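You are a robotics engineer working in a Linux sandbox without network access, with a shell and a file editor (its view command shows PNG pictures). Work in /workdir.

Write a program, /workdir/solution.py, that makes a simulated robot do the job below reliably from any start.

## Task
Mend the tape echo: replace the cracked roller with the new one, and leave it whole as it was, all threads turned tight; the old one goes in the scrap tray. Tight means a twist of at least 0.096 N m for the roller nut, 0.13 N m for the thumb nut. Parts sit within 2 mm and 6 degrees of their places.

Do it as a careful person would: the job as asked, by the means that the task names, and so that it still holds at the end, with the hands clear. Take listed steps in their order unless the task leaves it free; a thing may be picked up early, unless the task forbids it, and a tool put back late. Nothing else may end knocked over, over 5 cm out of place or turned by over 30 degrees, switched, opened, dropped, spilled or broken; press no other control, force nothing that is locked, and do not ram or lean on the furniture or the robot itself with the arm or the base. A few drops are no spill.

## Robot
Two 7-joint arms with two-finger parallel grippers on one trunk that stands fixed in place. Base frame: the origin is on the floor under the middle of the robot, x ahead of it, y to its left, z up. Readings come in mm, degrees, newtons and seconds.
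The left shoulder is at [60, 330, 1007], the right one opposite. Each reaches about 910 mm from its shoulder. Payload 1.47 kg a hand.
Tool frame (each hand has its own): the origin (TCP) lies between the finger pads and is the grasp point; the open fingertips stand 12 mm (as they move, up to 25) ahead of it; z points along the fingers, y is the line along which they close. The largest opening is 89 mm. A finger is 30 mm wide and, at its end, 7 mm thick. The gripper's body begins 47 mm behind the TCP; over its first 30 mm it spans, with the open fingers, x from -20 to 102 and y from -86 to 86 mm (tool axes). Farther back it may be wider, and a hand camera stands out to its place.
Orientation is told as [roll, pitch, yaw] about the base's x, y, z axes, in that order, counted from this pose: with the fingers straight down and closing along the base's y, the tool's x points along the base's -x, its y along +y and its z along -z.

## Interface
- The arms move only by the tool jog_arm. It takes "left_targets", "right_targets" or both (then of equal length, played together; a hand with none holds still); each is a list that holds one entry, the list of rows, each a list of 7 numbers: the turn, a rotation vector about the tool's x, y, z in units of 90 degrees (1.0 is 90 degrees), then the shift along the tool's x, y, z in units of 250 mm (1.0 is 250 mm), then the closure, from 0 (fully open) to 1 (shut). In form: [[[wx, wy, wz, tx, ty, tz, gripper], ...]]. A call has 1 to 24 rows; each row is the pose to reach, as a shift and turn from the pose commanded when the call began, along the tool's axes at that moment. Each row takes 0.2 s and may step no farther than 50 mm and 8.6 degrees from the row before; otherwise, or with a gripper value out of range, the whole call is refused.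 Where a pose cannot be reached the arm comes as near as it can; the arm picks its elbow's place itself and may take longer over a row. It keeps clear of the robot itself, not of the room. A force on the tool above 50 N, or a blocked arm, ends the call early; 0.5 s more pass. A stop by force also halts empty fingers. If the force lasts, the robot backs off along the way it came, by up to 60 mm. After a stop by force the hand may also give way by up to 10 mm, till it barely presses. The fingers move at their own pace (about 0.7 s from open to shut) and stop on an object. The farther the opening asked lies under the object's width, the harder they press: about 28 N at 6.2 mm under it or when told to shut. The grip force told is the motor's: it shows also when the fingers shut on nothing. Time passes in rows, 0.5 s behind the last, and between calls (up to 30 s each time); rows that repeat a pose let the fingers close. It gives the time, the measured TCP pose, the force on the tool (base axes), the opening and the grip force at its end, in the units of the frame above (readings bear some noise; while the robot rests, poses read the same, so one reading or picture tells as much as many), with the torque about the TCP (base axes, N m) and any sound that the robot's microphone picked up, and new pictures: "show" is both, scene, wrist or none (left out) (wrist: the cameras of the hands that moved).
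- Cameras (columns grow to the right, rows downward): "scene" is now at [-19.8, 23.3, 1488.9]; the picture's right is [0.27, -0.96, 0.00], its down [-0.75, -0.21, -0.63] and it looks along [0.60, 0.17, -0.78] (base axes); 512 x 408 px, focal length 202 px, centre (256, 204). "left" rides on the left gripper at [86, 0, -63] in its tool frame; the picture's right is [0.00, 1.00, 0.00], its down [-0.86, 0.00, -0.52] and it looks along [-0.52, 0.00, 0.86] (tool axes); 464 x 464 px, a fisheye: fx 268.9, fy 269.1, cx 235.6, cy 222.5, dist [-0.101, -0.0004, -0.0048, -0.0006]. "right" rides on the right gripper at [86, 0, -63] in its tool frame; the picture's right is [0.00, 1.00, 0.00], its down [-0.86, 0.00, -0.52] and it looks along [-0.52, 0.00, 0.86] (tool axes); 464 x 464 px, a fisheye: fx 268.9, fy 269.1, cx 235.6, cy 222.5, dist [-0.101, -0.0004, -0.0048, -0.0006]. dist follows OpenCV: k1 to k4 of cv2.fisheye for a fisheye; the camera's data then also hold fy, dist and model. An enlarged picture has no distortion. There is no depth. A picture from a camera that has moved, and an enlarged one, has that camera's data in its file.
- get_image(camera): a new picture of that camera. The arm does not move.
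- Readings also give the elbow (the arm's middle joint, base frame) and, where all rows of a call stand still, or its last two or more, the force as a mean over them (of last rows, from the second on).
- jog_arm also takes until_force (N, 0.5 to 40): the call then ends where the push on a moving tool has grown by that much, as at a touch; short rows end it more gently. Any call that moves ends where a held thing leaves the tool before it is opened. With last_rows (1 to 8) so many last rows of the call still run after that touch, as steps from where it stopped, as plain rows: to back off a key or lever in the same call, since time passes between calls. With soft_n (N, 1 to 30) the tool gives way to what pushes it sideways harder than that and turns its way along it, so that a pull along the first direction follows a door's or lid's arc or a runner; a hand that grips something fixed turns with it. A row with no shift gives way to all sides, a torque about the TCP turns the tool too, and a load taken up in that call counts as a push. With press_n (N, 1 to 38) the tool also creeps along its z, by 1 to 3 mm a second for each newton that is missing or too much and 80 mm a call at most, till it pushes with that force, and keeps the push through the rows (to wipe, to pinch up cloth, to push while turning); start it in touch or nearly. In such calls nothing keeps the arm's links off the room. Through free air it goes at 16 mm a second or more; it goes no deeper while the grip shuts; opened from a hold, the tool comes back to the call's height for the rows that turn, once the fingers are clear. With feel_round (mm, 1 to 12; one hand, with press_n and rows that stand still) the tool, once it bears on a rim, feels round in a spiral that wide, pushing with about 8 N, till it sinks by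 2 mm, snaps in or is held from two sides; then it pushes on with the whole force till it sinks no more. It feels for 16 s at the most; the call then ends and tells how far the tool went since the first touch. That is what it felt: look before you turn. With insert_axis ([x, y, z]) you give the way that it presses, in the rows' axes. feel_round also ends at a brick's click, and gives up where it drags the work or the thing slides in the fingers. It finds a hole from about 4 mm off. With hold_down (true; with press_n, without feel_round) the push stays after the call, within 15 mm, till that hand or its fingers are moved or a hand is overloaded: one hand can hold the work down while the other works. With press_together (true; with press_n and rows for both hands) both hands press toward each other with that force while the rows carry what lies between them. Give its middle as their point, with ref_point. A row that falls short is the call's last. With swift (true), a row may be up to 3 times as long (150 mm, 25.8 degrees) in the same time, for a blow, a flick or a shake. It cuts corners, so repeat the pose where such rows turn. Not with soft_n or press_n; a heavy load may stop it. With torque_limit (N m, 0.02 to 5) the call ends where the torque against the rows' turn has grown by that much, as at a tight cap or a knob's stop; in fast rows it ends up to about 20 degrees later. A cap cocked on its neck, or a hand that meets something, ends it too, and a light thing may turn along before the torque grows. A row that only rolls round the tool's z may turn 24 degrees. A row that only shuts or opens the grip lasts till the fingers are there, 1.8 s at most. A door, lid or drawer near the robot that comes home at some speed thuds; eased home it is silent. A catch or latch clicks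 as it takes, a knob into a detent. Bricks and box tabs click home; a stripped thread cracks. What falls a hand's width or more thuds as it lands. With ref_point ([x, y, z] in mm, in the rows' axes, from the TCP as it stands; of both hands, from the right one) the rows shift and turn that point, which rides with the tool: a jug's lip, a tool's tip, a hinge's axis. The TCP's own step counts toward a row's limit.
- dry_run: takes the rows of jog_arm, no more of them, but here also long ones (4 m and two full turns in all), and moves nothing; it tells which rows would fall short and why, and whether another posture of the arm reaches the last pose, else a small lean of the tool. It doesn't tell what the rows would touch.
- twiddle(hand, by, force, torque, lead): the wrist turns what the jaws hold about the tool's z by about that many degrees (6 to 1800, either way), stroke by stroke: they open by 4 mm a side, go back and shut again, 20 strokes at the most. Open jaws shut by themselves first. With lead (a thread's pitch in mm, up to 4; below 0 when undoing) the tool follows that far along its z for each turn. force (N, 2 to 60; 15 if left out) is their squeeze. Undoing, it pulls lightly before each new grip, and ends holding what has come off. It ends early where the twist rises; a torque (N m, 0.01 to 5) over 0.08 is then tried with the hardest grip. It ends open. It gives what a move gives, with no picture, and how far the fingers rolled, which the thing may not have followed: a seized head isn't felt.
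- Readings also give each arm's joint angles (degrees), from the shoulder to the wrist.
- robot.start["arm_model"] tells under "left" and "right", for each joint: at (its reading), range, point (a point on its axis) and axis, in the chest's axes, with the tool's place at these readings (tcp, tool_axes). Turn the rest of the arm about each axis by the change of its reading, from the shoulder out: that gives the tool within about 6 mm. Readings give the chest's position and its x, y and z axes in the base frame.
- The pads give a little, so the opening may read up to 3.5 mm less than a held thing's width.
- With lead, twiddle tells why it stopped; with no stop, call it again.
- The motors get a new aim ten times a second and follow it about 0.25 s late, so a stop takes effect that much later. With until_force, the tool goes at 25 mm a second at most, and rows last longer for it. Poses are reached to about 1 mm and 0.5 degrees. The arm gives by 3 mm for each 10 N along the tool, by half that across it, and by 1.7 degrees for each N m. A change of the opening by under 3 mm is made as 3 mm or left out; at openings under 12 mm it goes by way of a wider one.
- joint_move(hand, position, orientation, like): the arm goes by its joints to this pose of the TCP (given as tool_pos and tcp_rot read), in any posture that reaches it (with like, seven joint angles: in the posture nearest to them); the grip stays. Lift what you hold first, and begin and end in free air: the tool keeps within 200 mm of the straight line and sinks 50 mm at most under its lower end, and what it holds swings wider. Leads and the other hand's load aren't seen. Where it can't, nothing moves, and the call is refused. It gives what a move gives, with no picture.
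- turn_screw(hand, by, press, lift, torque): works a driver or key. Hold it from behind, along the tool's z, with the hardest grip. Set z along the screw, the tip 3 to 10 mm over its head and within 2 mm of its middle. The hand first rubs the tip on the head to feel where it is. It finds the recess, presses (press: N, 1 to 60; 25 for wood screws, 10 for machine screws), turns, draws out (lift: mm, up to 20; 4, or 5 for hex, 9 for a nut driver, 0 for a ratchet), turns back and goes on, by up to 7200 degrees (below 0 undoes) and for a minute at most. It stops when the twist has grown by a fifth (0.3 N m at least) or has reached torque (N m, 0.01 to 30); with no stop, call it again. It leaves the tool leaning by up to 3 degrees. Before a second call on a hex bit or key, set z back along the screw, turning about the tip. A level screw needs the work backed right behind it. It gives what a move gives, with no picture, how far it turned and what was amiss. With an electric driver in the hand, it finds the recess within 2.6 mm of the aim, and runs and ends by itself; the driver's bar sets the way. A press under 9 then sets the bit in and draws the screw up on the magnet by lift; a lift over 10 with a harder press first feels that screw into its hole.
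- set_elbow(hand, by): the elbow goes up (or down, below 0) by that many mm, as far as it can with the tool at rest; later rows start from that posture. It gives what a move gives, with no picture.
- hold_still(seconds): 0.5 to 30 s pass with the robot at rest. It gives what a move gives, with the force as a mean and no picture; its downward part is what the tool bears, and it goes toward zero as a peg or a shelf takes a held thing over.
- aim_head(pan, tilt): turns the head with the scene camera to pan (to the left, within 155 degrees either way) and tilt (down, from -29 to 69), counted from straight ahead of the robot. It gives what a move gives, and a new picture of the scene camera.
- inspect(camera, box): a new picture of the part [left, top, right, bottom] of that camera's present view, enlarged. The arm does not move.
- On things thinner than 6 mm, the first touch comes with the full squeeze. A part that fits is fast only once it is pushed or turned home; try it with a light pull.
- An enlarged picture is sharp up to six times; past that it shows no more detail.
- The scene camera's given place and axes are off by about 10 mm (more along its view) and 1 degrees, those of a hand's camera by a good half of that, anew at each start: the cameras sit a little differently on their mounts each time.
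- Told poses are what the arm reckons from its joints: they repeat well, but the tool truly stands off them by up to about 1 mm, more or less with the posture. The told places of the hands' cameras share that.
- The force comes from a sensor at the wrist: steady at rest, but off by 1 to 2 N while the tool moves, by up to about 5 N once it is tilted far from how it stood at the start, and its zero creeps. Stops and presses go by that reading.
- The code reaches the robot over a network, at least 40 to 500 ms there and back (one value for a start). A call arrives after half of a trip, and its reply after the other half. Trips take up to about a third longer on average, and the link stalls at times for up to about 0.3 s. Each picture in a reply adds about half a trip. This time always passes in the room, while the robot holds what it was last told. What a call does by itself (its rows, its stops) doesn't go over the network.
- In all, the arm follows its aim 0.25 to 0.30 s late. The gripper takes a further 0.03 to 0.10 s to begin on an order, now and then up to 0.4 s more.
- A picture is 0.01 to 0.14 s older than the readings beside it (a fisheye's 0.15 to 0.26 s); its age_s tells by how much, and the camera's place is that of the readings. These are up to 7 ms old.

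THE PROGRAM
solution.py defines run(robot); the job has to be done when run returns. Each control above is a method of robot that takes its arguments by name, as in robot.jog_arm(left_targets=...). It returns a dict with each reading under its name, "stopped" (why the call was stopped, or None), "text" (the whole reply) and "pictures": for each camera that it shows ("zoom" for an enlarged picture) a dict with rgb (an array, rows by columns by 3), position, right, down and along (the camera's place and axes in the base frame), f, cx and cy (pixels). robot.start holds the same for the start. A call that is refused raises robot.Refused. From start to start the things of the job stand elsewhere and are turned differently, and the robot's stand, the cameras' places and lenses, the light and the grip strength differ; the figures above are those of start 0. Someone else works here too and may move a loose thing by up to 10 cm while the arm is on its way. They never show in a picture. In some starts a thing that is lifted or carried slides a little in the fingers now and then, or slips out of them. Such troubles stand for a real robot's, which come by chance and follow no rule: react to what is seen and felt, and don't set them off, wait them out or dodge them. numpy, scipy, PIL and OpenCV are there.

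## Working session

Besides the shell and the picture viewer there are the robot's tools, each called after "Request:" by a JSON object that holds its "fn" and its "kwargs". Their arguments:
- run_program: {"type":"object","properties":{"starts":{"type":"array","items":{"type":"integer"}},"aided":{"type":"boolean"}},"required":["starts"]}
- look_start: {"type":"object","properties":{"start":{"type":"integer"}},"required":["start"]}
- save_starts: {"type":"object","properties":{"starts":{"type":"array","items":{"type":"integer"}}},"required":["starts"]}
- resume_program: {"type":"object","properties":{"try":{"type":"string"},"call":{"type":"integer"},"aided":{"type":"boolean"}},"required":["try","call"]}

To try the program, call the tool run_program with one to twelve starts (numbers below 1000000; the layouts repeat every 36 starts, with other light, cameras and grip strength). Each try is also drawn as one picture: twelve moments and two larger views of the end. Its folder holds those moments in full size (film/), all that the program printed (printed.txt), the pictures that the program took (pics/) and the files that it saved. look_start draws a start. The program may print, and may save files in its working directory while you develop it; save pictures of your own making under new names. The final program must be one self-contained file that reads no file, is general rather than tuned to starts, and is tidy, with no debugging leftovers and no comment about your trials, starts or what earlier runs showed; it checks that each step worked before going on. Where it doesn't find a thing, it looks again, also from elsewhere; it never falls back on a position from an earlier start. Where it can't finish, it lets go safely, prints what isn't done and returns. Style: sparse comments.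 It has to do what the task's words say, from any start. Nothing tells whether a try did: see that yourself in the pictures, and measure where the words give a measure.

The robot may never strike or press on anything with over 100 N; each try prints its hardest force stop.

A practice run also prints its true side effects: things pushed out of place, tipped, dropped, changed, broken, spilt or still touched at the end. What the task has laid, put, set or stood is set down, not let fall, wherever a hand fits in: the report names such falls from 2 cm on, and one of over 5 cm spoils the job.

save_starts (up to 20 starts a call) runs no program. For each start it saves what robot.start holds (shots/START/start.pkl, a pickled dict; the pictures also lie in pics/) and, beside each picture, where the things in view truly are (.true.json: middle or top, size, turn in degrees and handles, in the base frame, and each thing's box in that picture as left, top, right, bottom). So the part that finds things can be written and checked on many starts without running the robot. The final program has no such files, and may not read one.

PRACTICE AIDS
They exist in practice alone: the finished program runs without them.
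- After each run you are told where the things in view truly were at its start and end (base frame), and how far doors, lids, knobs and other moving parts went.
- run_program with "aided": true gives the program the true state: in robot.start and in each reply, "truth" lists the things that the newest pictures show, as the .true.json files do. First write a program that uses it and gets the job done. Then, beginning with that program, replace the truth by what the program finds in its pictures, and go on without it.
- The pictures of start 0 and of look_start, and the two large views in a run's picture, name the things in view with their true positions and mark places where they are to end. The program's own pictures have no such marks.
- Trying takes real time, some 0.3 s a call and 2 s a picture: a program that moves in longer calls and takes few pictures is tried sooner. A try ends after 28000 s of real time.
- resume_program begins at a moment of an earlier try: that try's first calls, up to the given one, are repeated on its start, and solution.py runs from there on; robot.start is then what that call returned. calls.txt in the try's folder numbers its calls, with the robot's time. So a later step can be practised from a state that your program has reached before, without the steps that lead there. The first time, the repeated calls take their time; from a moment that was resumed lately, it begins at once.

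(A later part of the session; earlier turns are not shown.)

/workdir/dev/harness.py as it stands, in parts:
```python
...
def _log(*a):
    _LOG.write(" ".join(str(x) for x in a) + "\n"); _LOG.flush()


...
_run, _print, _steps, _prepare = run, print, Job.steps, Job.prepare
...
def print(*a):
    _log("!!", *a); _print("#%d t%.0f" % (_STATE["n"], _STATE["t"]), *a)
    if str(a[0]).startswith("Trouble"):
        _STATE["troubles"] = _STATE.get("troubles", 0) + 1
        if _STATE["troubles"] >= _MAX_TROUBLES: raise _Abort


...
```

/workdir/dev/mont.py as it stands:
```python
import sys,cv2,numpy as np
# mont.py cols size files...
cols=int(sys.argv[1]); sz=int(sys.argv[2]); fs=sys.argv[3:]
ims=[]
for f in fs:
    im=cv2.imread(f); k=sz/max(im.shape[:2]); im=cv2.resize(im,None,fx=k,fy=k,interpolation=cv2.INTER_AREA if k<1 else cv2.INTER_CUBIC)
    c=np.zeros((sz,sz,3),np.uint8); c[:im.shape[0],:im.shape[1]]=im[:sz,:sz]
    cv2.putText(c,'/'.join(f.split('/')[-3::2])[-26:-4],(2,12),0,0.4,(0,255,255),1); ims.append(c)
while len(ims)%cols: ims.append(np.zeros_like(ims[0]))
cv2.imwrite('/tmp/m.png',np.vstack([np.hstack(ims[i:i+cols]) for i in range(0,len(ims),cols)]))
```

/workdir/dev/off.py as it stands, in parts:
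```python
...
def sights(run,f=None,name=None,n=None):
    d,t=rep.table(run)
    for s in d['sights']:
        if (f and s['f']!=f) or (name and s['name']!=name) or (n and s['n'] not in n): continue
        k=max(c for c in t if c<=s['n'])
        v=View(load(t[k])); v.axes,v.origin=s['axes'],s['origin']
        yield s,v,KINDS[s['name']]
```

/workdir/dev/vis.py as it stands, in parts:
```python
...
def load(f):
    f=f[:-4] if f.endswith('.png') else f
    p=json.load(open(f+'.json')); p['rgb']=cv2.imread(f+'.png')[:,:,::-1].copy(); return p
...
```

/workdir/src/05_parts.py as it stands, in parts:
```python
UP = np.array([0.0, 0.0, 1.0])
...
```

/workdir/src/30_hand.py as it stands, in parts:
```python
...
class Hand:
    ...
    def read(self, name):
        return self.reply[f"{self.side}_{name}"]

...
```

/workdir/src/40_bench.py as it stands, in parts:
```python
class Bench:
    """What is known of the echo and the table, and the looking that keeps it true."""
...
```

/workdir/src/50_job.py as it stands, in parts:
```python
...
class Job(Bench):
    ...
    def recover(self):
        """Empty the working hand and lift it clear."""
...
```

```bash
cd /workdir && cat src/50_job.py; cat dev/drops.py; cat dev/build.sh
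```

```text
class Grip:
    """How a part lies in the fingers; noted while it still stands where it was taken."""

    def __init__(self, hand, part, view=None):
        self.hand, self.kind, self.view = hand, part.kind, view
        self.place, self.yaw = part.place, part.yaw
        self.tcp, self.axes = hand.measured()
        self.first = view and find_lie(view, self.kind, self.place, self.yaw, self.axes)
        self.frame = self.axes.T @ turn_z(self.yaw)
        if view:
            hand.point = (self.place - self.tcp) @ self.axes

    def check(self):
        """Allow for a slide in the fingers, as far as the part can be made out between them."""
        if self.first is None:
            return
        now = find_lie(self.hand.look_again(self.view), self.kind, self.place, self.yaw, self.axes)
        if now is not None and np.abs(now - self.first).max() > 0.7:
            shift, tilt = np.split(now - self.first, 2)
            tilt, tall = Rotation.from_rotvec(tilt, degrees=True).as_matrix(), self.kind.height * UP
            self.hand.point = (self.place + tall + shift - tilt @ tall - self.tcp) @ self.axes
            self.frame = self.axes.T @ tilt @ turn_z(self.yaw)

    def lean(self, turn):
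        """The lean of the tool that sets the part upright."""
        axis = self.hand.attitude(turn, np.zeros(3)) @ self.frame[:, 2]
        return np.degrees(np.cross(axis, UP))

    def turn_for(self, yaw):
        """The turn of the hand that gives the part this yaw."""
        way = self.hand.attitude(self.hand.turn, self.lean(self.hand.turn)) @ self.frame[:, 0]
        return self.hand.turn + self.hand.sign * ((yaw - np.degrees(np.arctan2(way[1], way[0])) + 180) % 360 - 180)


class Job(Bench):
    """The handling of the parts. A step raises Trouble where it fails, and can then be begun again."""

    def prepare(self):
        for hand in self.hands:
            hand.rest()
        self.find_echo()
        nuts = {hand.side: self.persist(self.calibrate, hand)
                for hand in sorted(self.hands, key=lambda hand: hand is not self.busy)}
        across = nuts["left"] - nuts["right"]
        if abs(np.linalg.norm(across) - 2 * STUD_Y) > 5:
            raise Trouble("the thumb nuts are not where they belong")
        self.origin = (nuts["left"] + nuts["right"]) / 2 - COVER_TOP * UP
        self.yaw = np.degrees(np.arctan2(-across[0], across[1]))

        def fitted(name, kind, y, z, tip):
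            return Part(name, kind, self.at(0, y, z), self.origin[2] + tip, self.at(0, y, z), self.yaw)

        self.parts = [fitted("left thumb nut", THUMB_NUT, STUD_Y, COVER_TOP, STUD_TIP),
                      fitted("right thumb nut", THUMB_NUT, -STUD_Y, COVER_TOP, STUD_TIP),
                      fitted("head cover", COVER, 0, COVER_TOP - COVER.height, STUD_TIP),
                      fitted("roller nut", ROLLER_NUT, SPINDLE_Y, 82, SPINDLE_TIP),
                      fitted("spacer collar", COLLAR, SPINDLE_Y, 74, SPINDLE_TIP),
                      fitted("cracked roller", OLD_ROLLER, SPINDLE_Y, 60, SPINDLE_TIP),
                      fitted("new roller", NEW_ROLLER, SPINDLE_Y, 60, SPINDLE_TIP)]
        roller = self.parts[-1]
        roller.fitted, roller.lost = False, True
        self.map_table(roller)
        if roller.lost or not self.approach(self.use(self.nearest(roller.place)), roller):
            self.search(roller)

    def persist(self, step, *arguments):
        for self.attempt in range(TRIES):
            try:
                return step(*arguments)
            except Trouble as trouble:
                print(f"Trouble: {trouble}.")
                self.recover()
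                if self.attempt == TRIES - 1:
                    raise

    def recover(self):
        """Empty the working hand and lift it clear."""
        hand = self.busy
        for lay_down in (self.park, self.park, self.let_go):
            if hand.load:
                with suppress(Trouble):
                    hand.go(hold=3)
                    lay_down(hand, hand.load)
        if hand.load:
            raise Trouble(f"the {hand.load.name} cannot be laid down")
        if hand.closure == 1:
            hand.fingers(hand.read("opening") + 9)
        self.rise(hand)

    def let_go(self, hand, part):
        """For want of a better place, lower the part onto the deck."""
        self.over(hand, self.at(LANE, 0, DECK), self.grip.turn_for(self.yaw) if part.kind.length else hand.turn)
        hand.go(self.at(LANE, 0, DECK - 10), step=2.5, until_force=4)
        part.place, part.yaw, part.fitted, part.lost = hand.actual, self.yaw, False, True
        self.release(hand, part)

    def approach(self, hand, part):
        """Bring the open hand over the part; false if it is not there."""
        hand.point = grip_point(part.kind)
        self.rise(hand)
        hand.fingers(part.kind.opening)
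        turn = self.seat_turn(hand, part) if part.fitted else self.best_grip(hand, part, part.place, part.yaw)[0]
        self.over(hand, part.place, turn + np.sign(150 - turn) * 25 * (self.attempt % 3))
        return self.measure(hand, part)

    def hover(self, hand, part, turn):
        if abs(turn - hand.turn) > 5:
            self.over(hand, part.place, turn)
        hand.go(part.place + self.standoff, turn)
        if not self.measure(hand, part, 6):
            part.lost = True
            raise Trouble(f"the {part.name} is no longer where it was")

    def grasp(self, hand, part):
        """Lower the open fingers round the part and shut them."""
        turn = hand.turn
        if part.kind.length:
            turn += (hand.sign * part.yaw - turn) % 180 - 90
        lean = hand.lean_for(part.place, turn)
        sunk = 15 * np.sin(np.radians(np.linalg.norm(lean))) + 2 - part.kind.bite
        place = part.place + max(0, sunk) * UP
        hand.go(place + (part.kind.height + 3) * UP, turn, lean)
        if hand.go(place, lean=lean, step=4, until_force=8):
            hand.go(place + self.standoff)
            raise Trouble(f"the fingers have met something at the {part.name}")
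        hand.fingers(0)
        if not hand.holds(part):
            hand.fingers(part.kind.opening)
            part.lost = True
            raise Trouble(f"the fingers have missed the {part.name}")

    def note_grip(self, hand, part):
        hand.load = part
        self.grip = Grip(hand, part, self.measure(hand, part, 6))

    def pick(self, part, hand=None):
        """Take up a loose part."""
        if part.lost or not self.approach(self.use(hand or self.nearest(part.place)), part):
            self.search(part)
            raise Trouble(f"the {part.name} has been found in another place")
        hand = self.busy
        turn, hand.point[0], room = self.best_grip(hand, part, part.place, part.yaw)
        if room < 0.5:
            raise Trouble(f"the fingers have no room beside the {part.name}")
        self.hover(hand, part, turn)
        self.grasp(hand, part)
        self.note_grip(hand, part)
        hand.go(hand.place + 15 * UP, lean=hand.lean, step=8)
        return hand

    def set_down(self, hand, part, place, turn):
        self.over(hand, place, turn)
        self.grip.check()
        if part.kind.length:
            turn = self.grip.turn_for(self.yaw)
        lean = self.grip.lean(turn)
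        hand.go(place + 30 * UP, turn, lean, step=25)
        landed = (hand.go(place + 6 * UP, lean=lean, step=5, until_force=5)
                  or hand.go(place - 6 * UP, lean=lean, step=1.6, until_force=3))
        if not landed or hand.actual[2] > place[2] + 7:
            self.bare &= np.linalg.norm((self.grid - place)[..., :2], axis=-1) > 30
            raise Trouble(f"the {part.name} has not come to stand")
        part.place, part.yaw, part.fitted = level(hand.actual, place[2]), self.yaw, False
        self.release(hand, part)

    def release(self, hand, part):
        hand.load = None
        hand.fingers(part.kind.opening)
        hand.go(hand.place + self.standoff, step=20)

    def park(self, hand, part, hands=()):
        self.rise(hand)
        self.set_down(hand, part, *self.free_spot(hand, part, [hand, *hands]))
        part.lost = not self.measure(hand, part)

    def fetch(self, hand, part):
        """Get a loose part squarely into the hand, by way of a free spot if it lies too far off or hemmed in."""
        for _ in range(3):
            near = not part.lost and apart(hand.shoulder, part.place) < 700
            holder = self.pick(part, hand if near else None)
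            if near and abs(hand.point[0] - part.kind.aside) < 3:
                return
            self.park(holder, part, [hand])
        raise Trouble(f"the {part.name} is not to be gripped squarely")

    def unscrew(self, hand, nut):
        for _ in range(6):
            hand.twiddle(-1800)
            if hand.holds(nut):
                hand.load, self.grip = nut, Grip(hand, nut)
                return
        raise Trouble(f"the {nut.name} does not come off")

    def take_hold(self, part):
        """Grip a part that is on its stud or spindle."""
        hand = self.use(self.nearest(part.seat))
        if not self.approach(hand, part):
            part.lost = True
            raise Trouble(f"the {part.name} is not on its seat")
        self.hover(hand, part, self.seat_turn(hand, part))
        self.grasp(hand, part)
        return hand

    def lift_off(self, part):
        hand = self.take_hold(part)
        if part.kind.twist:
            for other in self.parts:
                if apart(other.seat, part.seat) < 1:
                    other.seat = level(part.place, other.seat[2])
            self.unscrew(hand, part)
        else:
            if part.kind.length:
                part.seat, self.yaw = level(part.place, part.seat[2]), part.yaw
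            self.note_grip(hand, part)
        if hand.go(level(hand.place, max(part.tip + 4, hand.place[2] + 2)), step=4, until_force=15):
            self.release(hand, part)
            part.lost = True
            raise Trouble(f"the {part.name} sticks")
        part.fitted = False
        return hand

    def take_off(self, part, *hands):
        if part.lost:
            self.search(part)
        if part.fitted:
            self.park(self.lift_off(part), part, hands)
        elif self.local(part.place)[2] > DECK / 2:
            self.park(self.pick(part), part, hands)
        if part.lost:
            raise Trouble(f"the {part.name} is not where it was laid")

    def discard(self, part):
        hand = self.nearest(self.at(0, 280, 0) if self.tray is None else self.tray)
        if part.lost:
            self.search(part)
        if part.fitted and self.nearest(part.seat) is hand:
            self.lift_off(part)
        else:
            self.take_off(part, hand)
            self.fetch(hand, part)
        self.spot_tray(hand)
        self.set_down(hand, part, self.tray, 30)
        if not self.measure(hand, part):
            part.lost = True
            raise Trouble(f"the {part.name} is not in the tray")

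    def insert(self, hand, part, turn):
        """Lower the held part over the end of its stud or spindle: to its seat, or a nut to its first thread."""
        entry = part.tip - part.kind.hollow
        goal = entry - 1.2 if part.kind.twist else part.seat[2]
        self.over(hand, part.seat, turn)
        self.grip.check()
        if np.linalg.norm(self.grip.lean(turn)) > 4:
            raise Trouble(f"the {part.name} does not lie straight in the fingers")
        if part.kind.length:
            turn = self.grip.turn_for(self.yaw)
        hand.go(level(part.seat, part.tip + 4), turn, step=5, until_force=4)
        hand.settle()
        hand.go(level(part.seat, goal - 3), step=1.6, until_force=4)
        for _ in range(3):
            if hand.actual[2] < goal + 0.7:
                return
            hand.go(hold=2, press_n=6, feel_round=3)
            if part.kind.twist:
                return
            hand.go(level(hand.place, goal - 3), step=1.6, until_force=6)
        if hand.actual[2] > goal + 2:
            raise Trouble(f"the {part.name} does not go home")

    def start_thread(self, hand, nut):
        """Turn the nut on under a light push, and try it with a pull."""
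        self.insert(hand, nut, 160 + 130 * hand.sign)
        hand.go(turn=160 - 130 * hand.sign, press_n=4)
        hand.go(hand.place + 1.5 * UP)
        if not hand.go(hand.place + 7 * UP, step=1.2, until_force=4):
            raise Trouble(f"the {nut.name} has not caught its thread")
        hand.go(hand.place - 0.7 * UP)

    def tighten(self, hand, nut):
        for _ in range(6):
            hand.twiddle(1800, torque=nut.kind.twist)
            if "twist" in (hand.reply["stopped"] or ""):
                hand.go(hand.place + self.standoff, step=20)
                return
        raise Trouble(f"the {nut.name} does not come tight")

    def put_on(self, part):
        hand = self.nearest(part.seat)
        if part.lost:
            self.search(part)
        if part.fitted and not part.kind.twist and part.place[2] > part.seat[2] + 1.5:
            self.park(self.lift_off(part), part)
        if not part.fitted:
            self.fetch(hand, part)
            if part.kind.twist:
                self.start_thread(hand, part)
            else:
                self.insert(hand, part, self.grip.turn_for(self.yaw) if part.kind.length else self.seat_turn(hand, part))
            part.place, part.yaw, part.fitted = level(part.seat, hand.actual[2]), self.yaw, True
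            self.release(hand, part)
        if part.kind.twist:
            self.tighten(self.take_hold(part), part)
        rise = self.gauge(self.use(hand), part)
        if rise is None or abs(rise) > 1.5:
            part.lost = True
            raise Trouble(f"the {part.name} is not on its seat")
        part.place = part.seat

    def steps(self):
        left_nut, right_nut, cover, roller_nut, collar, old, new = self.parts
        return [*((f"taking off the {part.name}", self.take_off, part)
                  for part in (left_nut, right_nut, cover, roller_nut, collar)),
                (f"laying the {old.name} in the scrap tray", self.discard, old),
                *((f"fitting the {part.name}", self.put_on, part)
                  for part in (new, collar, roller_nut, cover, right_nut, left_nut))]


def run(robot):
    job = Job(robot)
    todo = ["everything"]
    try:
        job.prepare()
        steps = job.steps()
        todo = [name for name, _, _ in steps]
        for _, step, part in steps:
            job.persist(step, part)
            todo.pop(0)
    except (Trouble, robot.Refused) as trouble:
        print(f"Stopped: {trouble}. Not done: {', '.join(todo)}.")
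    try:
        if job.busy:
            job.rest(job.busy)
    except (Trouble, robot.Refused) as trouble:
        print(f"The hand is not back at rest: {trouble}.")
    if not todo:
        print("The roller is replaced and the echo is closed.")

_MAX_TROUBLES = 40
import pickle
_DROPS = []
_measure0 = Bench.measure
def _measure(job, hand, part, half=14):
    view = _measure0(job, hand, part, half)
    if view and part.kind.length and view.picture["box"] is None and not hand.load:
        zoom = hand.survey([70, 0, 390, 320]); seen = _sight0(zoom, part.kind, part.place, part.yaw, 4)
        _log("ZOOMDIFF", seen and ((seen[0] - part.place) @ hand.measured()[1], seen[1] - part.yaw))
    return view
Bench.measure = _measure
_sight0 = sight

def _truth(job, hand, part, near):
    names = _NAMES[part.kind]
    others = [p for p in job.parts if p is not part and p.kind is part.kind]
    ts = [t for t in _STATE["truth"] if t["name"] == names and all(apart(t["centre"], o.place) > 8 for o in others)]
    return min(ts, key=lambda t: apart(t["centre"], near)) if ts else None

def _drop_test(job, part, rng):
    for k in range(3):
        hand = job.persist(job.pick, part)
        s, u = hand.sign, rng.random()
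        if part.kind.length:
            at, way = (((LANE, s * rng.uniform(130, 240)), (0, rng.choice([-1, 1]))) if u < 0.65 else ((rng.uniform(-30, 0), rng.uniform(-10, 10)), (rng.choice([-1, 1]), 0)))
        elif u < 0.6: at, way = (LANE, s * rng.uniform(138, 160)), (0, rng.choice([-1, 1]))
        elif u < 0.75: at, way = (rng.uniform(-72, -50), s * rng.uniform(0, 120)), (rng.choice([-1, 1]), 0)
        else: at, way = (rng.uniform(-20, 0), s * 75 if "thumb" in part.name else -25), (rng.choice([-1, 1]), 0)
        place, way = job.at(*at, 134), np.array([*way, 0.0])
        speed = 30 if way[1] else 12
        job.over(hand, place - 1.5 * speed * way, job.grip.turn_for(job.yaw) if part.kind.length else hand.turn, 134)
        rows = []
        for i in (1, 2, 3):
            if i == 2: hand.closure = 1 - part.kind.opening / 89
            rows.append(hand.row(hand.pose + np.r_[i * speed * way, 0, 0, 0]))
        hand.load, part.lost = None, True
        hand.jog(rows); hand.pose = hand.measured_pose()
        hand.fingers(89)
        job.over(hand, [min(place[0] + 30, job.origin[0] + 40), place[1]], 30, 200)
        view = hand.look(level(place, job.origin[2] + job.support(place)), 125 + part.kind.length / 2)
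        rec = dict(name=_NAMES[part.kind], drop=place, views=[(_STATE["n"], view.axes, view.origin)], origin=job.origin, tray=job.tray, parts=[(p.name, p.place) for p in job.parts if not p.lost])
        hand.survey(); t = _truth(job, hand, part, place)
        if t is None:
            hand.robot.get_image(camera="scene"); t = _truth(job, hand, part, place)
        rec["truth"] = t; _DROPS.append(rec)
        _print("DROP", part.name, np.round(at), way[:2], "->", t and (np.round(job.local(np.array(t["centre"]))), t["tilt"], t["yaw"]))
        if t is None or t["centre"][2] < 700: return
        c = np.array(t["centre"])
        if min(t["tilt"], 180 - t["tilt"]) < 4 and abs(c[2] - part.kind.height / 2 - job.origin[2] - job.support(c)) < 2 and not (part.kind.length and t["tilt"] > 90):
            part.place, part.lost = level(c, job.origin[2] + job.support(c)), False
            part.yaw = (t["yaw"] + 180) % 180 - 90 if part.kind.length else 0
            if job.best_grip(hand, part, part.place, part.yaw)[2] < 1: _print("HEMMED"); return
            continue
        hand = job.use(job.nearest(c)); hand.fingers(89); hand.point = grip_point(part.kind)
        for turn in (30, 120, 210, 290):
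            job.over(hand, c + hand.attitude(turn, np.zeros(3)) @ [50, 0, 0], turn, max(140, job.local(c)[2] + 70 + part.kind.length / 3))
            view = hand.look(c, 45 + part.kind.length / 2)
            rec["views"].append((_STATE["n"], view.axes, view.origin))
        rec["truth"] = _truth(job, hand, part, c)
        part.place, part.lost = c - part.kind.height / 2 * UP, False
        return
    job.persist(job.take_off, part)

_steps0 = Job.steps
def _steps_drop(job):
    rng = np.random.default_rng(int(abs(job.parts[-1].place[0] * 1000)))
    def test(part):
        try: _drop_test(job, part, rng)
        except Trouble as t: _print("gave up", t); job.recover()
        pickle.dump(_DROPS, open("drops.pkl", "wb"))
    p = job.parts
    return _steps0(job)[:5] + [("old", job.take_off, p[5])] + [("drop", test, p[i]) for i in (4, 3, 0, 1, 5, 6, 2)]
Job.steps = _steps_drop
#!/bin/bash
# build.sh dev|final [extra files]
cd /workdir; m=$1; shift
if [ "$m" = final ]; then cat src/*.py > solution.py; else cat src/*.py "$@" dev/harness.py > solution.py; fi
python3 -m py_compile solution.py && wc -l solution.py
```

```bash
cd /workdir; ls dev; cat dev/harness.py
```

```text
base.py
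build.sh
cal.py
drops.py
e1.py
e10.py
e2.py
e3.py
e4.py
e5.py
e6.py
e7.py
e8.py
e9.py
ed.py
harness.py
lg.py
mont.py
off.py
rep.py
resume.sh
vis.py


# ---------------- development harness (not part of the final program) ----------------
import pickle as _pickle, sys as _sys, time as _time, traceback as _tb, json as _json
np.set_printoptions(precision=2, suppress=True, linewidth=220)
_LOG = None
_STATE = {"n": 0, "truth": [], "t": 0}


def _log(*a):
    _LOG.write(" ".join(str(x) for x in a) + "\n"); _LOG.flush()


def _stack():
    f, names = _sys._getframe(2), []
    while f:
        n = f.f_code.co_name
        if n not in ("jog", "follow", "persist", "run", "_run", "<module>", "<genexpr>", "<listcomp>", "wrapped", "call") and f.f_code.co_filename == _stack.__code__.co_filename:
            names.append(n)
        f = f.f_back
    return "/".join(names[::-1][-4:])


class _Proxy:
    def __init__(self, robot):
        self._r, self.start, self.Refused, self.replies = robot, robot.start, robot.Refused, []
        self._keep(robot.start)

    def _keep(self, r):
        d = dict(r); d["pictures"] = {k: {a: b for a, b in v.items() if a != "rgb"} for k, v in r.get("pictures", {}).items()}
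        self.replies.append(d)

    def __getattr__(self, name):
        def call(**k):
            r = getattr(self._r, name)(**k)
            _STATE["n"] += 1; n = _STATE["n"]; self._keep(r)
            if r.get("pictures") and "truth" in r: _STATE["truth"] = r["truth"]
            _STATE["t"] = r.get("time_s", _STATE["t"])
            h = k.get("hand") or ("left" if "left_targets" in k else "right" if "right_targets" in k else None)
            if h:
                o = {a: b for a, b in k.items() if not a.endswith("targets") and a != "hand"}
                _log(n, "t%.0f" % r["time_s"], _stack(), h[0], o or "", "p", r[h + "_tool_pos"], r[h + "_tcp_rot"], "F", r[h + "_force"], "Mz", r[h + "_moment"][2], "op", r[h + "_opening"], r[h + "_finger_force"], "j7", r[h + "_joint angles"][6], "el", r[h + "_elbow"][1])
                for l in r["text"].split("\n"):
                    if l and not l.startswith(("left_", "right_", "chest", "head pan", "time_s", "stops so far", "left joints allow", "right joints allow")):
                        _log("      >", l[:230].replace("the force on the tool changed by as much as was asked; the commanded pose now lies on the row's line, as far along as the tool got", "touch"))
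            else:
                _log(n, _stack(), name, k.get("camera", ""))
            return r
        return call


_NAMES = {THUMB_NUT: "thumb nut", ROLLER_NUT: "roller nut", COLLAR: "spacer collar", OLD_ROLLER: "cracked roller", NEW_ROLLER: "new roller", COVER: "head cover"}
_SIGHTS = []


def _true(kind, place):
    ts = [t for t in _STATE["truth"] if t["name"] == _NAMES[kind]]
    t = min(ts, key=lambda t: apart(t["centre"], place)) if ts else None
    return t and (t["centre"], t.get("tilt"), t.get("yaw"))


_LAST = {}
_fit_edges, _match_part = fit_edges, match_part


def fit_edges(*a):
    _LAST["fit"] = r = _fit_edges(*a); return r


def match_part(*a, **k):
    _LAST["match"] = r = _match_part(*a, **k); return r


def _watch(name):
    f = globals()[name]

    def wrapped(view, kind, place, yaw, *a):
        _LAST.clear()
        r = f(view, kind, place, yaw, *a)
        out = (r[0] - place, round(r[1], 2)) if isinstance(r, tuple) else r if r is None else np.round(r, 2)
        fit = _LAST.get("fit")
        _log("     ", name, _NAMES[kind], np.array(place), "->", out, "scores", [round(float(m[0]), 2) for m in _LAST.get("match", [])],
             fit and "swell %.2f share %.2f" % (fit[0][6], fit[1]), "| true", _true(kind, place))
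        _SIGHTS.append(dict(n=_STATE["n"], f=name, name=_NAMES[kind], place=np.array(place), yaw=yaw, a=a, axes=view.axes, origin=view.origin, found=r, truth=_true(kind, place), stack=_stack()))
        return r
    globals()[name] = wrapped


for _n in ("sight", "find_rise", "find_lie"): _watch(_n)


def _trace(cls, name):
    f = getattr(cls, name)

    def wrapped(self, *a, **k):
        r = f(self, *a, **k)
        extra = ""
        if name == "calibrate": extra = (a[0].mount, self.origin)
        if name == "find_echo": extra = (self.origin, self.yaw)
        if name == "note_grip": extra = (a[0].point,)
        if name == "check": extra = (self.hand.point, self.lean(self.hand.turn))
        if name == "map_table": extra = (self.origin, self.yaw, self.tray, self.tray_yaw, a[0].place, a[0].lost)
        _log("   ==", name, [getattr(x, "name", "") for x in a], r if not isinstance(r, Hand) else "", extra)
        return r
    setattr(cls, name, wrapped)


for _n in ("calibrate", "find_echo", "map_table", "search", "free_spot"): _trace(Bench, _n)
for _n in ("note_grip", "take_off", "put_on", "discard"): _trace(Job, _n)
_trace(Grip, "check")
_run, _print, _steps, _prepare = run, print, Job.steps, Job.prepare
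_RESUME = globals().get("_RESUME")
_MAX_TROUBLES = globals().get("_MAX_TROUBLES", 6)


def _snapshot(job, index):
    def plain(o, skip): return {k: v for k, v in vars(o).items() if k not in skip}
    state = dict(index=index, job=plain(job, ("hands", "busy", "parts", "grip", "grid")), busy=job.hands.index(job.busy), grid=job.grid[124, 124],
                 hands=[plain(h, ("robot", "reply", "load")) for h in job.hands], parts=[dict(plain(p, ("kind",)), kind=_NAMES[p.kind]) for p in job.parts])
    for h in state["hands"]: h["lens"] = dict(h["lens"], rgb=np.zeros((464, 464, 3), np.uint8))
    import zlib
    open("state_%02d_call%d.pkz" % (index, _STATE["n"] + _STATE.get("base", 0)), "wb").write(zlib.compress(_pickle.dumps(state)))


def _steps_dev(job):
    def staged(i, step):
        def f(part):
            if _STATE.get("stage") != i: _snapshot(job, i); _STATE["stage"] = i
            return step(part)
        return f
    return [(n, staged(i, s), p) for i, (n, s, p) in enumerate(_steps(job))][_STATE.get("first", 0):globals().get("_LAST_STEP")]


def _restore(job):
    import zlib, base64
    state = _pickle.loads(zlib.decompress(base64.b64decode(_RESUME[1])))
    vars(job).update(state["job"]); job.grid = level_grid(state["grid"], 620, 5)
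    for h, d in zip(job.hands, state["hands"]): vars(h).update(d)
    kinds = {v: k for k, v in _NAMES.items()}
    job.parts = [Part(**dict(d, kind=kinds[d["kind"]])) for d in state["parts"]]
    job.busy = job.hands[state["busy"]]; _STATE["first"] = state["index"]; _STATE["base"] = _RESUME[0]


Job.steps = _steps_dev
if _RESUME:
    Job.prepare = _restore

    def _bare_init(self, robot, side):
        self.robot, self.side, self.reply, self.load = robot, side, robot.start, None
    Hand.__init__ = _bare_init


class _Abort(Exception):
    pass


def print(*a):
    _log("!!", *a); _print("#%d t%.0f" % (_STATE["n"], _STATE["t"]), *a)
    if str(a[0]).startswith("Trouble"):
        _STATE["troubles"] = _STATE.get("troubles", 0) + 1
        if _STATE["troubles"] >= _MAX_TROUBLES: raise _Abort


def run(robot):
    global _LOG
    _LOG = open("log.txt", "w")
    proxy = _Proxy(robot); t0 = _time.time()
    try:
        if _RESUME: proxy.start = proxy.hold_still(seconds=0.5)
        _run(proxy)
    except _Abort:
        _print("aborted")
    except Exception:
        print(_tb.format_exc()[-900:])
    finally:
        _pickle.dump(dict(replies=proxy.replies, sights=_SIGHTS), open("replies.pkl", "wb"))
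        _print("calls", _STATE["n"], "sim", _STATE["t"], "real %.0f" % (_time.time() - t0))
```

```bash
cd /workdir && cat dev/off.py; cat dev/rep.py; ls runs/017_start36 runs/017_start36/pics | head -30; grep -h "sight head cover" runs/017_start36/log.txt | cut -c1-220; grep -h "map_table" runs/017_start36/log.txt | tail -1 | cut -c1-250
```

```text
import sys,glob,pickle,numpy as np,cv2
sys.path.insert(0,'/workdir/dev')
from vis import load
import rep
src=''.join(open(f).read() for f in sorted(glob.glob('/workdir/src/*.py')))
exec(src)
np.set_printoptions(precision=2,suppress=True,linewidth=200)
KINDS={"thumb nut":THUMB_NUT,"roller nut":ROLLER_NUT,"spacer collar":COLLAR,"cracked roller":OLD_ROLLER,"new roller":NEW_ROLLER,"head cover":COVER}
def sights(run,f=None,name=None,n=None):
    d,t=rep.table(run)
    for s in d['sights']:
        if (f and s['f']!=f) or (name and s['name']!=name) or (n and s['n'] not in n): continue
        k=max(c for c in t if c<=s['n'])
        v=View(load(t[k])); v.axes,v.origin=s['axes'],s['origin']
        yield s,v,KINDS[s['name']]
import pickle,glob,os,sys,json,cv2,numpy as np
sys.path.insert(0,'/workdir/dev')
from vis import load
def table(run):
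    """call number -> picture file"""
    d=pickle.load(open(f'/workdir/runs/{run}/replies.pkl','rb'))
    fs=[f for f in sorted(glob.glob(f'/workdir/runs/{run}/pics/*.png'),key=lambda f:int(os.path.basename(f).split('_')[0])) if not os.path.basename(f).startswith('000_')]
    ns=[i for i,r in enumerate(d['replies']) if i and r['pictures']]
    return d,dict(zip(ns,fs))
if __name__=='__main__':
    # rep.py cols size run:call ...
    fs=[]
    for a in sys.argv[3:]:
        run,ns=a.split(':'); t=table(run)[1]; fs+=[t[max(c for c in t if c<=int(n))] for n in ns.split(",")]
    os.system(f'python3 /workdir/dev/mont.py {sys.argv[1]} {sys.argv[2]} '+' '.join(fs))
runs/017_start36:
calls.txt
film
film.png
log.txt
pics
printed.txt
replies.pkl
solution.py
state_00_call89.pkz
state_01_call116.pkz
state_02_call144.pkz
state_03_call173.pkz
state_04_call200.pkz
state_05_call226.pkz
state_06_call254.pkz

runs/017_start36/pics:
000_left.json
000_left.png
000_right.json
000_right.png
000_scene.json
000_scene.png
006_left.json
006_left.png
010_zoom.json
010_zoom.png
022_zoom.json
022_zoom.png
      sight head cover [640.    79.93 823.84] -> (array([0.16, 0.2 , 0.  ]), np.float64(0.07)) scores [0.86, 0.67, 0.35] swell 0.14 share 0.65 | true ([640.0, 80.0, 831.0], 0, -90.0)
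      sight head cover [640.16  80.14 823.84] -> (array([0.15, 0.24, 0.  ]), np.float64(0.04)) scores [0.85, -2.0, -2.0] swell 0.14 share 0.64 | true ([640.0, 80.0, 831.0], 0, -90.0)
      sight head cover [640.31  80.38 823.84] -> (array([0.22, 0.02, 0.  ]), np.float64(0.2)) scores [0.79, -2.0, -2.0] swell 0.07 share 0.57 | true ([640.0, 80.0, 832.0], 0, -90.0)
      sight head cover [555.48 545.15 739.84] -> (array([-0.05,  0.44,  0.  ]), np.float64(0.14)) scores [0.85, 0.62, -2.0] swell 0.16 share 0.56 | true ([555.0, 545.0, 747.0], 0, -90.0)
   == map_table ['new roller'] None (array([640.  ,  79.93, 739.84]), np.float64(-0.05026264687718626), array([652.  , 361.93, 743.84]), 0.0, array([ 566.09, -128.5 ,  739.84]), False)
```

```bash
cd /workdir && cat > /tmp/a.py <<'E'
exec(open('/workdir/dev/off.py').read())
import os
for run in sorted(glob.glob('runs/017_*')):
    run=os.path.basename(run)
    rows=[]
    for s,v,k in sights(run,'sight','head cover'):
        if s['found'] is None or s['truth'] is None: continue
        if s['truth'][0][2]<800 or 'note_grip' in s['stack']: continue
        e=s['found'][0]-np.array(s['truth'][0]); 
        r=v.axes[0].copy(); r[2]=0; r/=np.linalg.norm(r); f=np.cross(r,UP)
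        rows.append((v.bend is not None, round(e@r,2), round(e@f,2)))
    o=None
    for s,v,k in sights(run,'sight','head cover'):
        o=s['place']-np.array(s['truth'][0]); r=v.axes[0].copy(); r[2]=0; r/=np.linalg.norm(r); f=np.cross(r,UP); break
    print(run,'origin err',round(o@r,2),round(o@f,2),[(a,float(b),float(c)) for a,b,c in rows])
E
python3 /tmp/a.py; cat runs/017_start36/pics/006_left.json; cat runs/017_start36/pics/010_zoom.json
```

```text
017_start36 origin err 0.0 -0.07 [(True, -0.16, 0.14), (True, -0.31, 0.38)]
017_start37 origin err 0.02 0.26 [(True, 0.17, 0.09), (True, 0.05, 0.04)]
017_start38 origin err 0.38 -0.51 [(True, -0.18, -0.31), (True, -0.14, -0.26)]
017_start39 origin err -0.34 0.95 [(True, -0.25, 0.8), (True, -0.37, 1.02)]
017_start40 origin err 0.14 0.05 [(True, 0.09, -0.35), (True, -0.08, -0.36)]
017_start42 origin err -0.05 -0.19 [(True, -0.04, -0.13), (True, -0.18, -0.23)]
017_start44 origin err -0.23 -0.09 [(True, 0.1, -0.16), (True, -0.01, 0.05)]
017_start46 origin err 0.39 -0.02 [(True, 0.55, -0.28), (True, 0.51, -0.22)]
017_start49 origin err -0.13 -0.04 [(True, -0.11, -0.5), (True, -0.23, -0.44)]
017_start54 origin err -0.23 0.7 [(True, -0.23, 0.28), (True, -0.1, 0.2)]
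{"position": [522.6, 32.8, 1082.4], "right": [-0.5022, 0.8648, -0.0009], "down": [0.7408, 0.4306, 0.5156], "along": [0.4463, 0.2582, -0.8569], "f": 268.9, "cx": 235.6, "cy": 222.5, "fy": 269.1, "dist": [-0.101, -0.0004, -0.0048, -0.0006], "model": "fisheye", "age_s": 0.172}{"position": [536.8, 110.0, 986.1], "right": [-0.5006, 0.8657, -0.0029], "down": [0.7403, 0.4297, 0.517], "along": [0.4488, 0.2567, -0.856], "f": 961.6, "cx": 318.9, "cy": 133.3, "age_s": 0.159}
```

```bash
cd /workdir && python3 - <<'E'
import pickle
d=pickle.load(open('runs/017_start36/replies.pkl','rb'))
for r in d['replies'][::-1]:
    if r.get('pictures') and 'truth' in r and len(r['truth'])>4:
        for t in r['truth']: print(t)
        break
E
grep -l "slipped" runs/*/log.txt; grep -h "Trouble" runs/01[567]*/printed.txt | cut -c1-120 | sort | uniq -c | sort -rn | head -40
```

```text
{'name': 'new roller', 'centre': [567.0, -128.0, 747.0], 'size': [27.0, 27.0, 14.0], 'yaw': 37.0, 'tilt': 0, 'foot_top_z': [740.0, 754.0]}
{'name': 'spacer collar', 'centre': [660.0, 500.0, 744.0], 'size': [17.0, 17.0, 8.0], 'yaw': 130.0, 'tilt': 0, 'foot_top_z': [740.0, 748.0]}
{'name': 'head cover', 'centre': [555.0, 545.0, 747.0], 'size': [184.0, 56.0, 15.0], 'yaw': -90.0, 'tilt': 0, 'foot_top_z': [740.0, 755.0]}
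{'name': 'thumb nut', 'centre': [545.0, 284.0, 746.0], 'size': [24.0, 23.0, 12.0], 'yaw': -13.0, 'tilt': 0, 'foot_top_z': [740.0, 752.0]}
{'name': 'thumb nut', 'centre': [530.0, -11.0, 746.0], 'size': [24.0, 23.0, 12.0], 'yaw': 88.0, 'tilt': 0, 'foot_top_z': [740.0, 752.0]}
{'name': 'echo scrap', 'top': [655.0, 360.0, 744.0], 'size': [114.0, 84.0], 'yaw': -90.0}
{'name': 'scrap tray', 'centre': [655.0, 360.0, 752.0], 'size': [120.0, 90.0, 25.0], 'yaw': -90.0, 'tilt': 0, 'foot_top_z': [740.0, 765.0]}
{'name': 'tape echo', 'centre': [680.0, 80.0, 793.0], 'size': [300.0, 231.0, 107.0], 'yaw': -90.0, 'tilt': 0, 'foot_top_z': [740.0, 847.0]}
runs/014_start0/log.txt
runs/015_start2/log.txt
runs/015_start8/log.txt
runs/016_start12/log.txt
runs/016_start38/log.txt
runs/016_start9/log.txt
runs/017_start49/log.txt
      1 #72 t108 Trouble: a thumb nut is not to be seen from all sides.
      1 #517 t1608 Trouble: the left hand did not get where it should (stopped in row 3 (left hand): the held thing left the too
      1 #491 t1313 Trouble: the fingers have missed the roller nut.
      1 #477 t1298 Trouble: the left hand did not get where it should (stopped in row 3 (left hand): the held thing left the too
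      1 #472 t1317 Trouble: the head cover does not lie straight in the fingers.
      1 #453 t1292 Trouble: the roller nut is not on its seat.
      1 #446 t1280 Trouble: the head cover does not go home.
      1 #406 t1099 Trouble: the roller nut has been found in another place.
      1 #395 t1195 Trouble: the roller nut has been found in another place.
      1 #395 t1081 Trouble: the roller nut has been found in another place.
      1 #390 t1181 Trouble: the head cover is no longer where it was.
      1 #389 t1282 Trouble: the head cover has been found in another place.
      1 #384 t1173 Trouble: the roller nut has been found in another place.
      1 #38 t62 Trouble: the fingers may have touched down beside a thumb nut.
      1 #379 t1271 Trouble: the fingers have met something at the head cover.
      1 #377 t1050 Trouble: the roller nut is no longer where it was.
      1 #373 t1150 Trouble: the roller nut has been found in another place.
      1 #368 t1037 Trouble: the roller nut has been found in another place.
      1 #362 t1128 Trouble: the roller nut has been found in another place.
      1 #355 t1009 Trouble: the new roller is no longer where it was.
      1 #351 t1105 Trouble: the roller nut has been found in another place.
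      1 #350 t1008 Trouble: the roller nut is no longer where it was.
      1 #340 t1083 Trouble: the roller nut has been found in another place.
      1 #291 t916 Trouble: the new roller has slipped out of the fingers.
      1 #288 t1020 Trouble: the cracked roller is no longer where it was.
      1 #250 t856 Trouble: the cracked roller is no longer where it was.
      1 #227 t741 Trouble: the head cover has slipped out of the fingers.
      1 #225 t738 Trouble: there is no room to lay the head cover down.
      1 #206 t712 Trouble: the head cover has slipped out of the fingers.
      1 #204 t708 Trouble: there is no room to lay the head cover down.
      1 #195 t802 Trouble: the roller nut is not where it was laid.
      1 #186 t838 Trouble: the roller nut is not where it was laid.
      1 #184 t680 Trouble: the head cover has slipped out of the fingers.
      1 #182 t676 Trouble: there is no room to lay the head cover down.
      1 #174 t640 Trouble: the head cover is not where it was laid.
      1 #162 t645 Trouble: the head cover has slipped out of the fingers.
      1 #160 t642 Trouble: there is no room to lay the head cover down.
      1 #147 t578 Trouble: the right thumb nut has slipped out of the fingers.
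      1 #135 t550 Trouble: the right thumb nut has slipped out of the fingers.
      1 #109 t362 Trouble: the left thumb nut has slipped out of the fingers.
```

```bash
cd /workdir && python3 - <<'E'
s=open('dev/drops.py').read()
a=s.index('_measure0 = Bench.measure'); b=s.index('def _truth')
s=s[:a]+s[b:]
s=s.replace('np.r_[i * speed * way, 0, 0, 0]','np.r_[i * speed * way, 0, 0, 0, 0]')
s=s.replace('''        except Trouble as t: _print("gave up", t); job.recover()
''','''        except Trouble as t: _print("gave up", t); job.recover()
        except Exception: _log(_tb.format_exc()); _print("BUG", _tb.format_exc()[-200:]); job.recover()
''')
s=s.replace('''_print("DROP",''','''_log("DROP",''').replace('_print("HEMMED")','_log("HEMMED")')
open('dev/drops.py','w').write(s)
E
dev/build.sh dev dev/drops.py
```

```text
1387 solution.py
```

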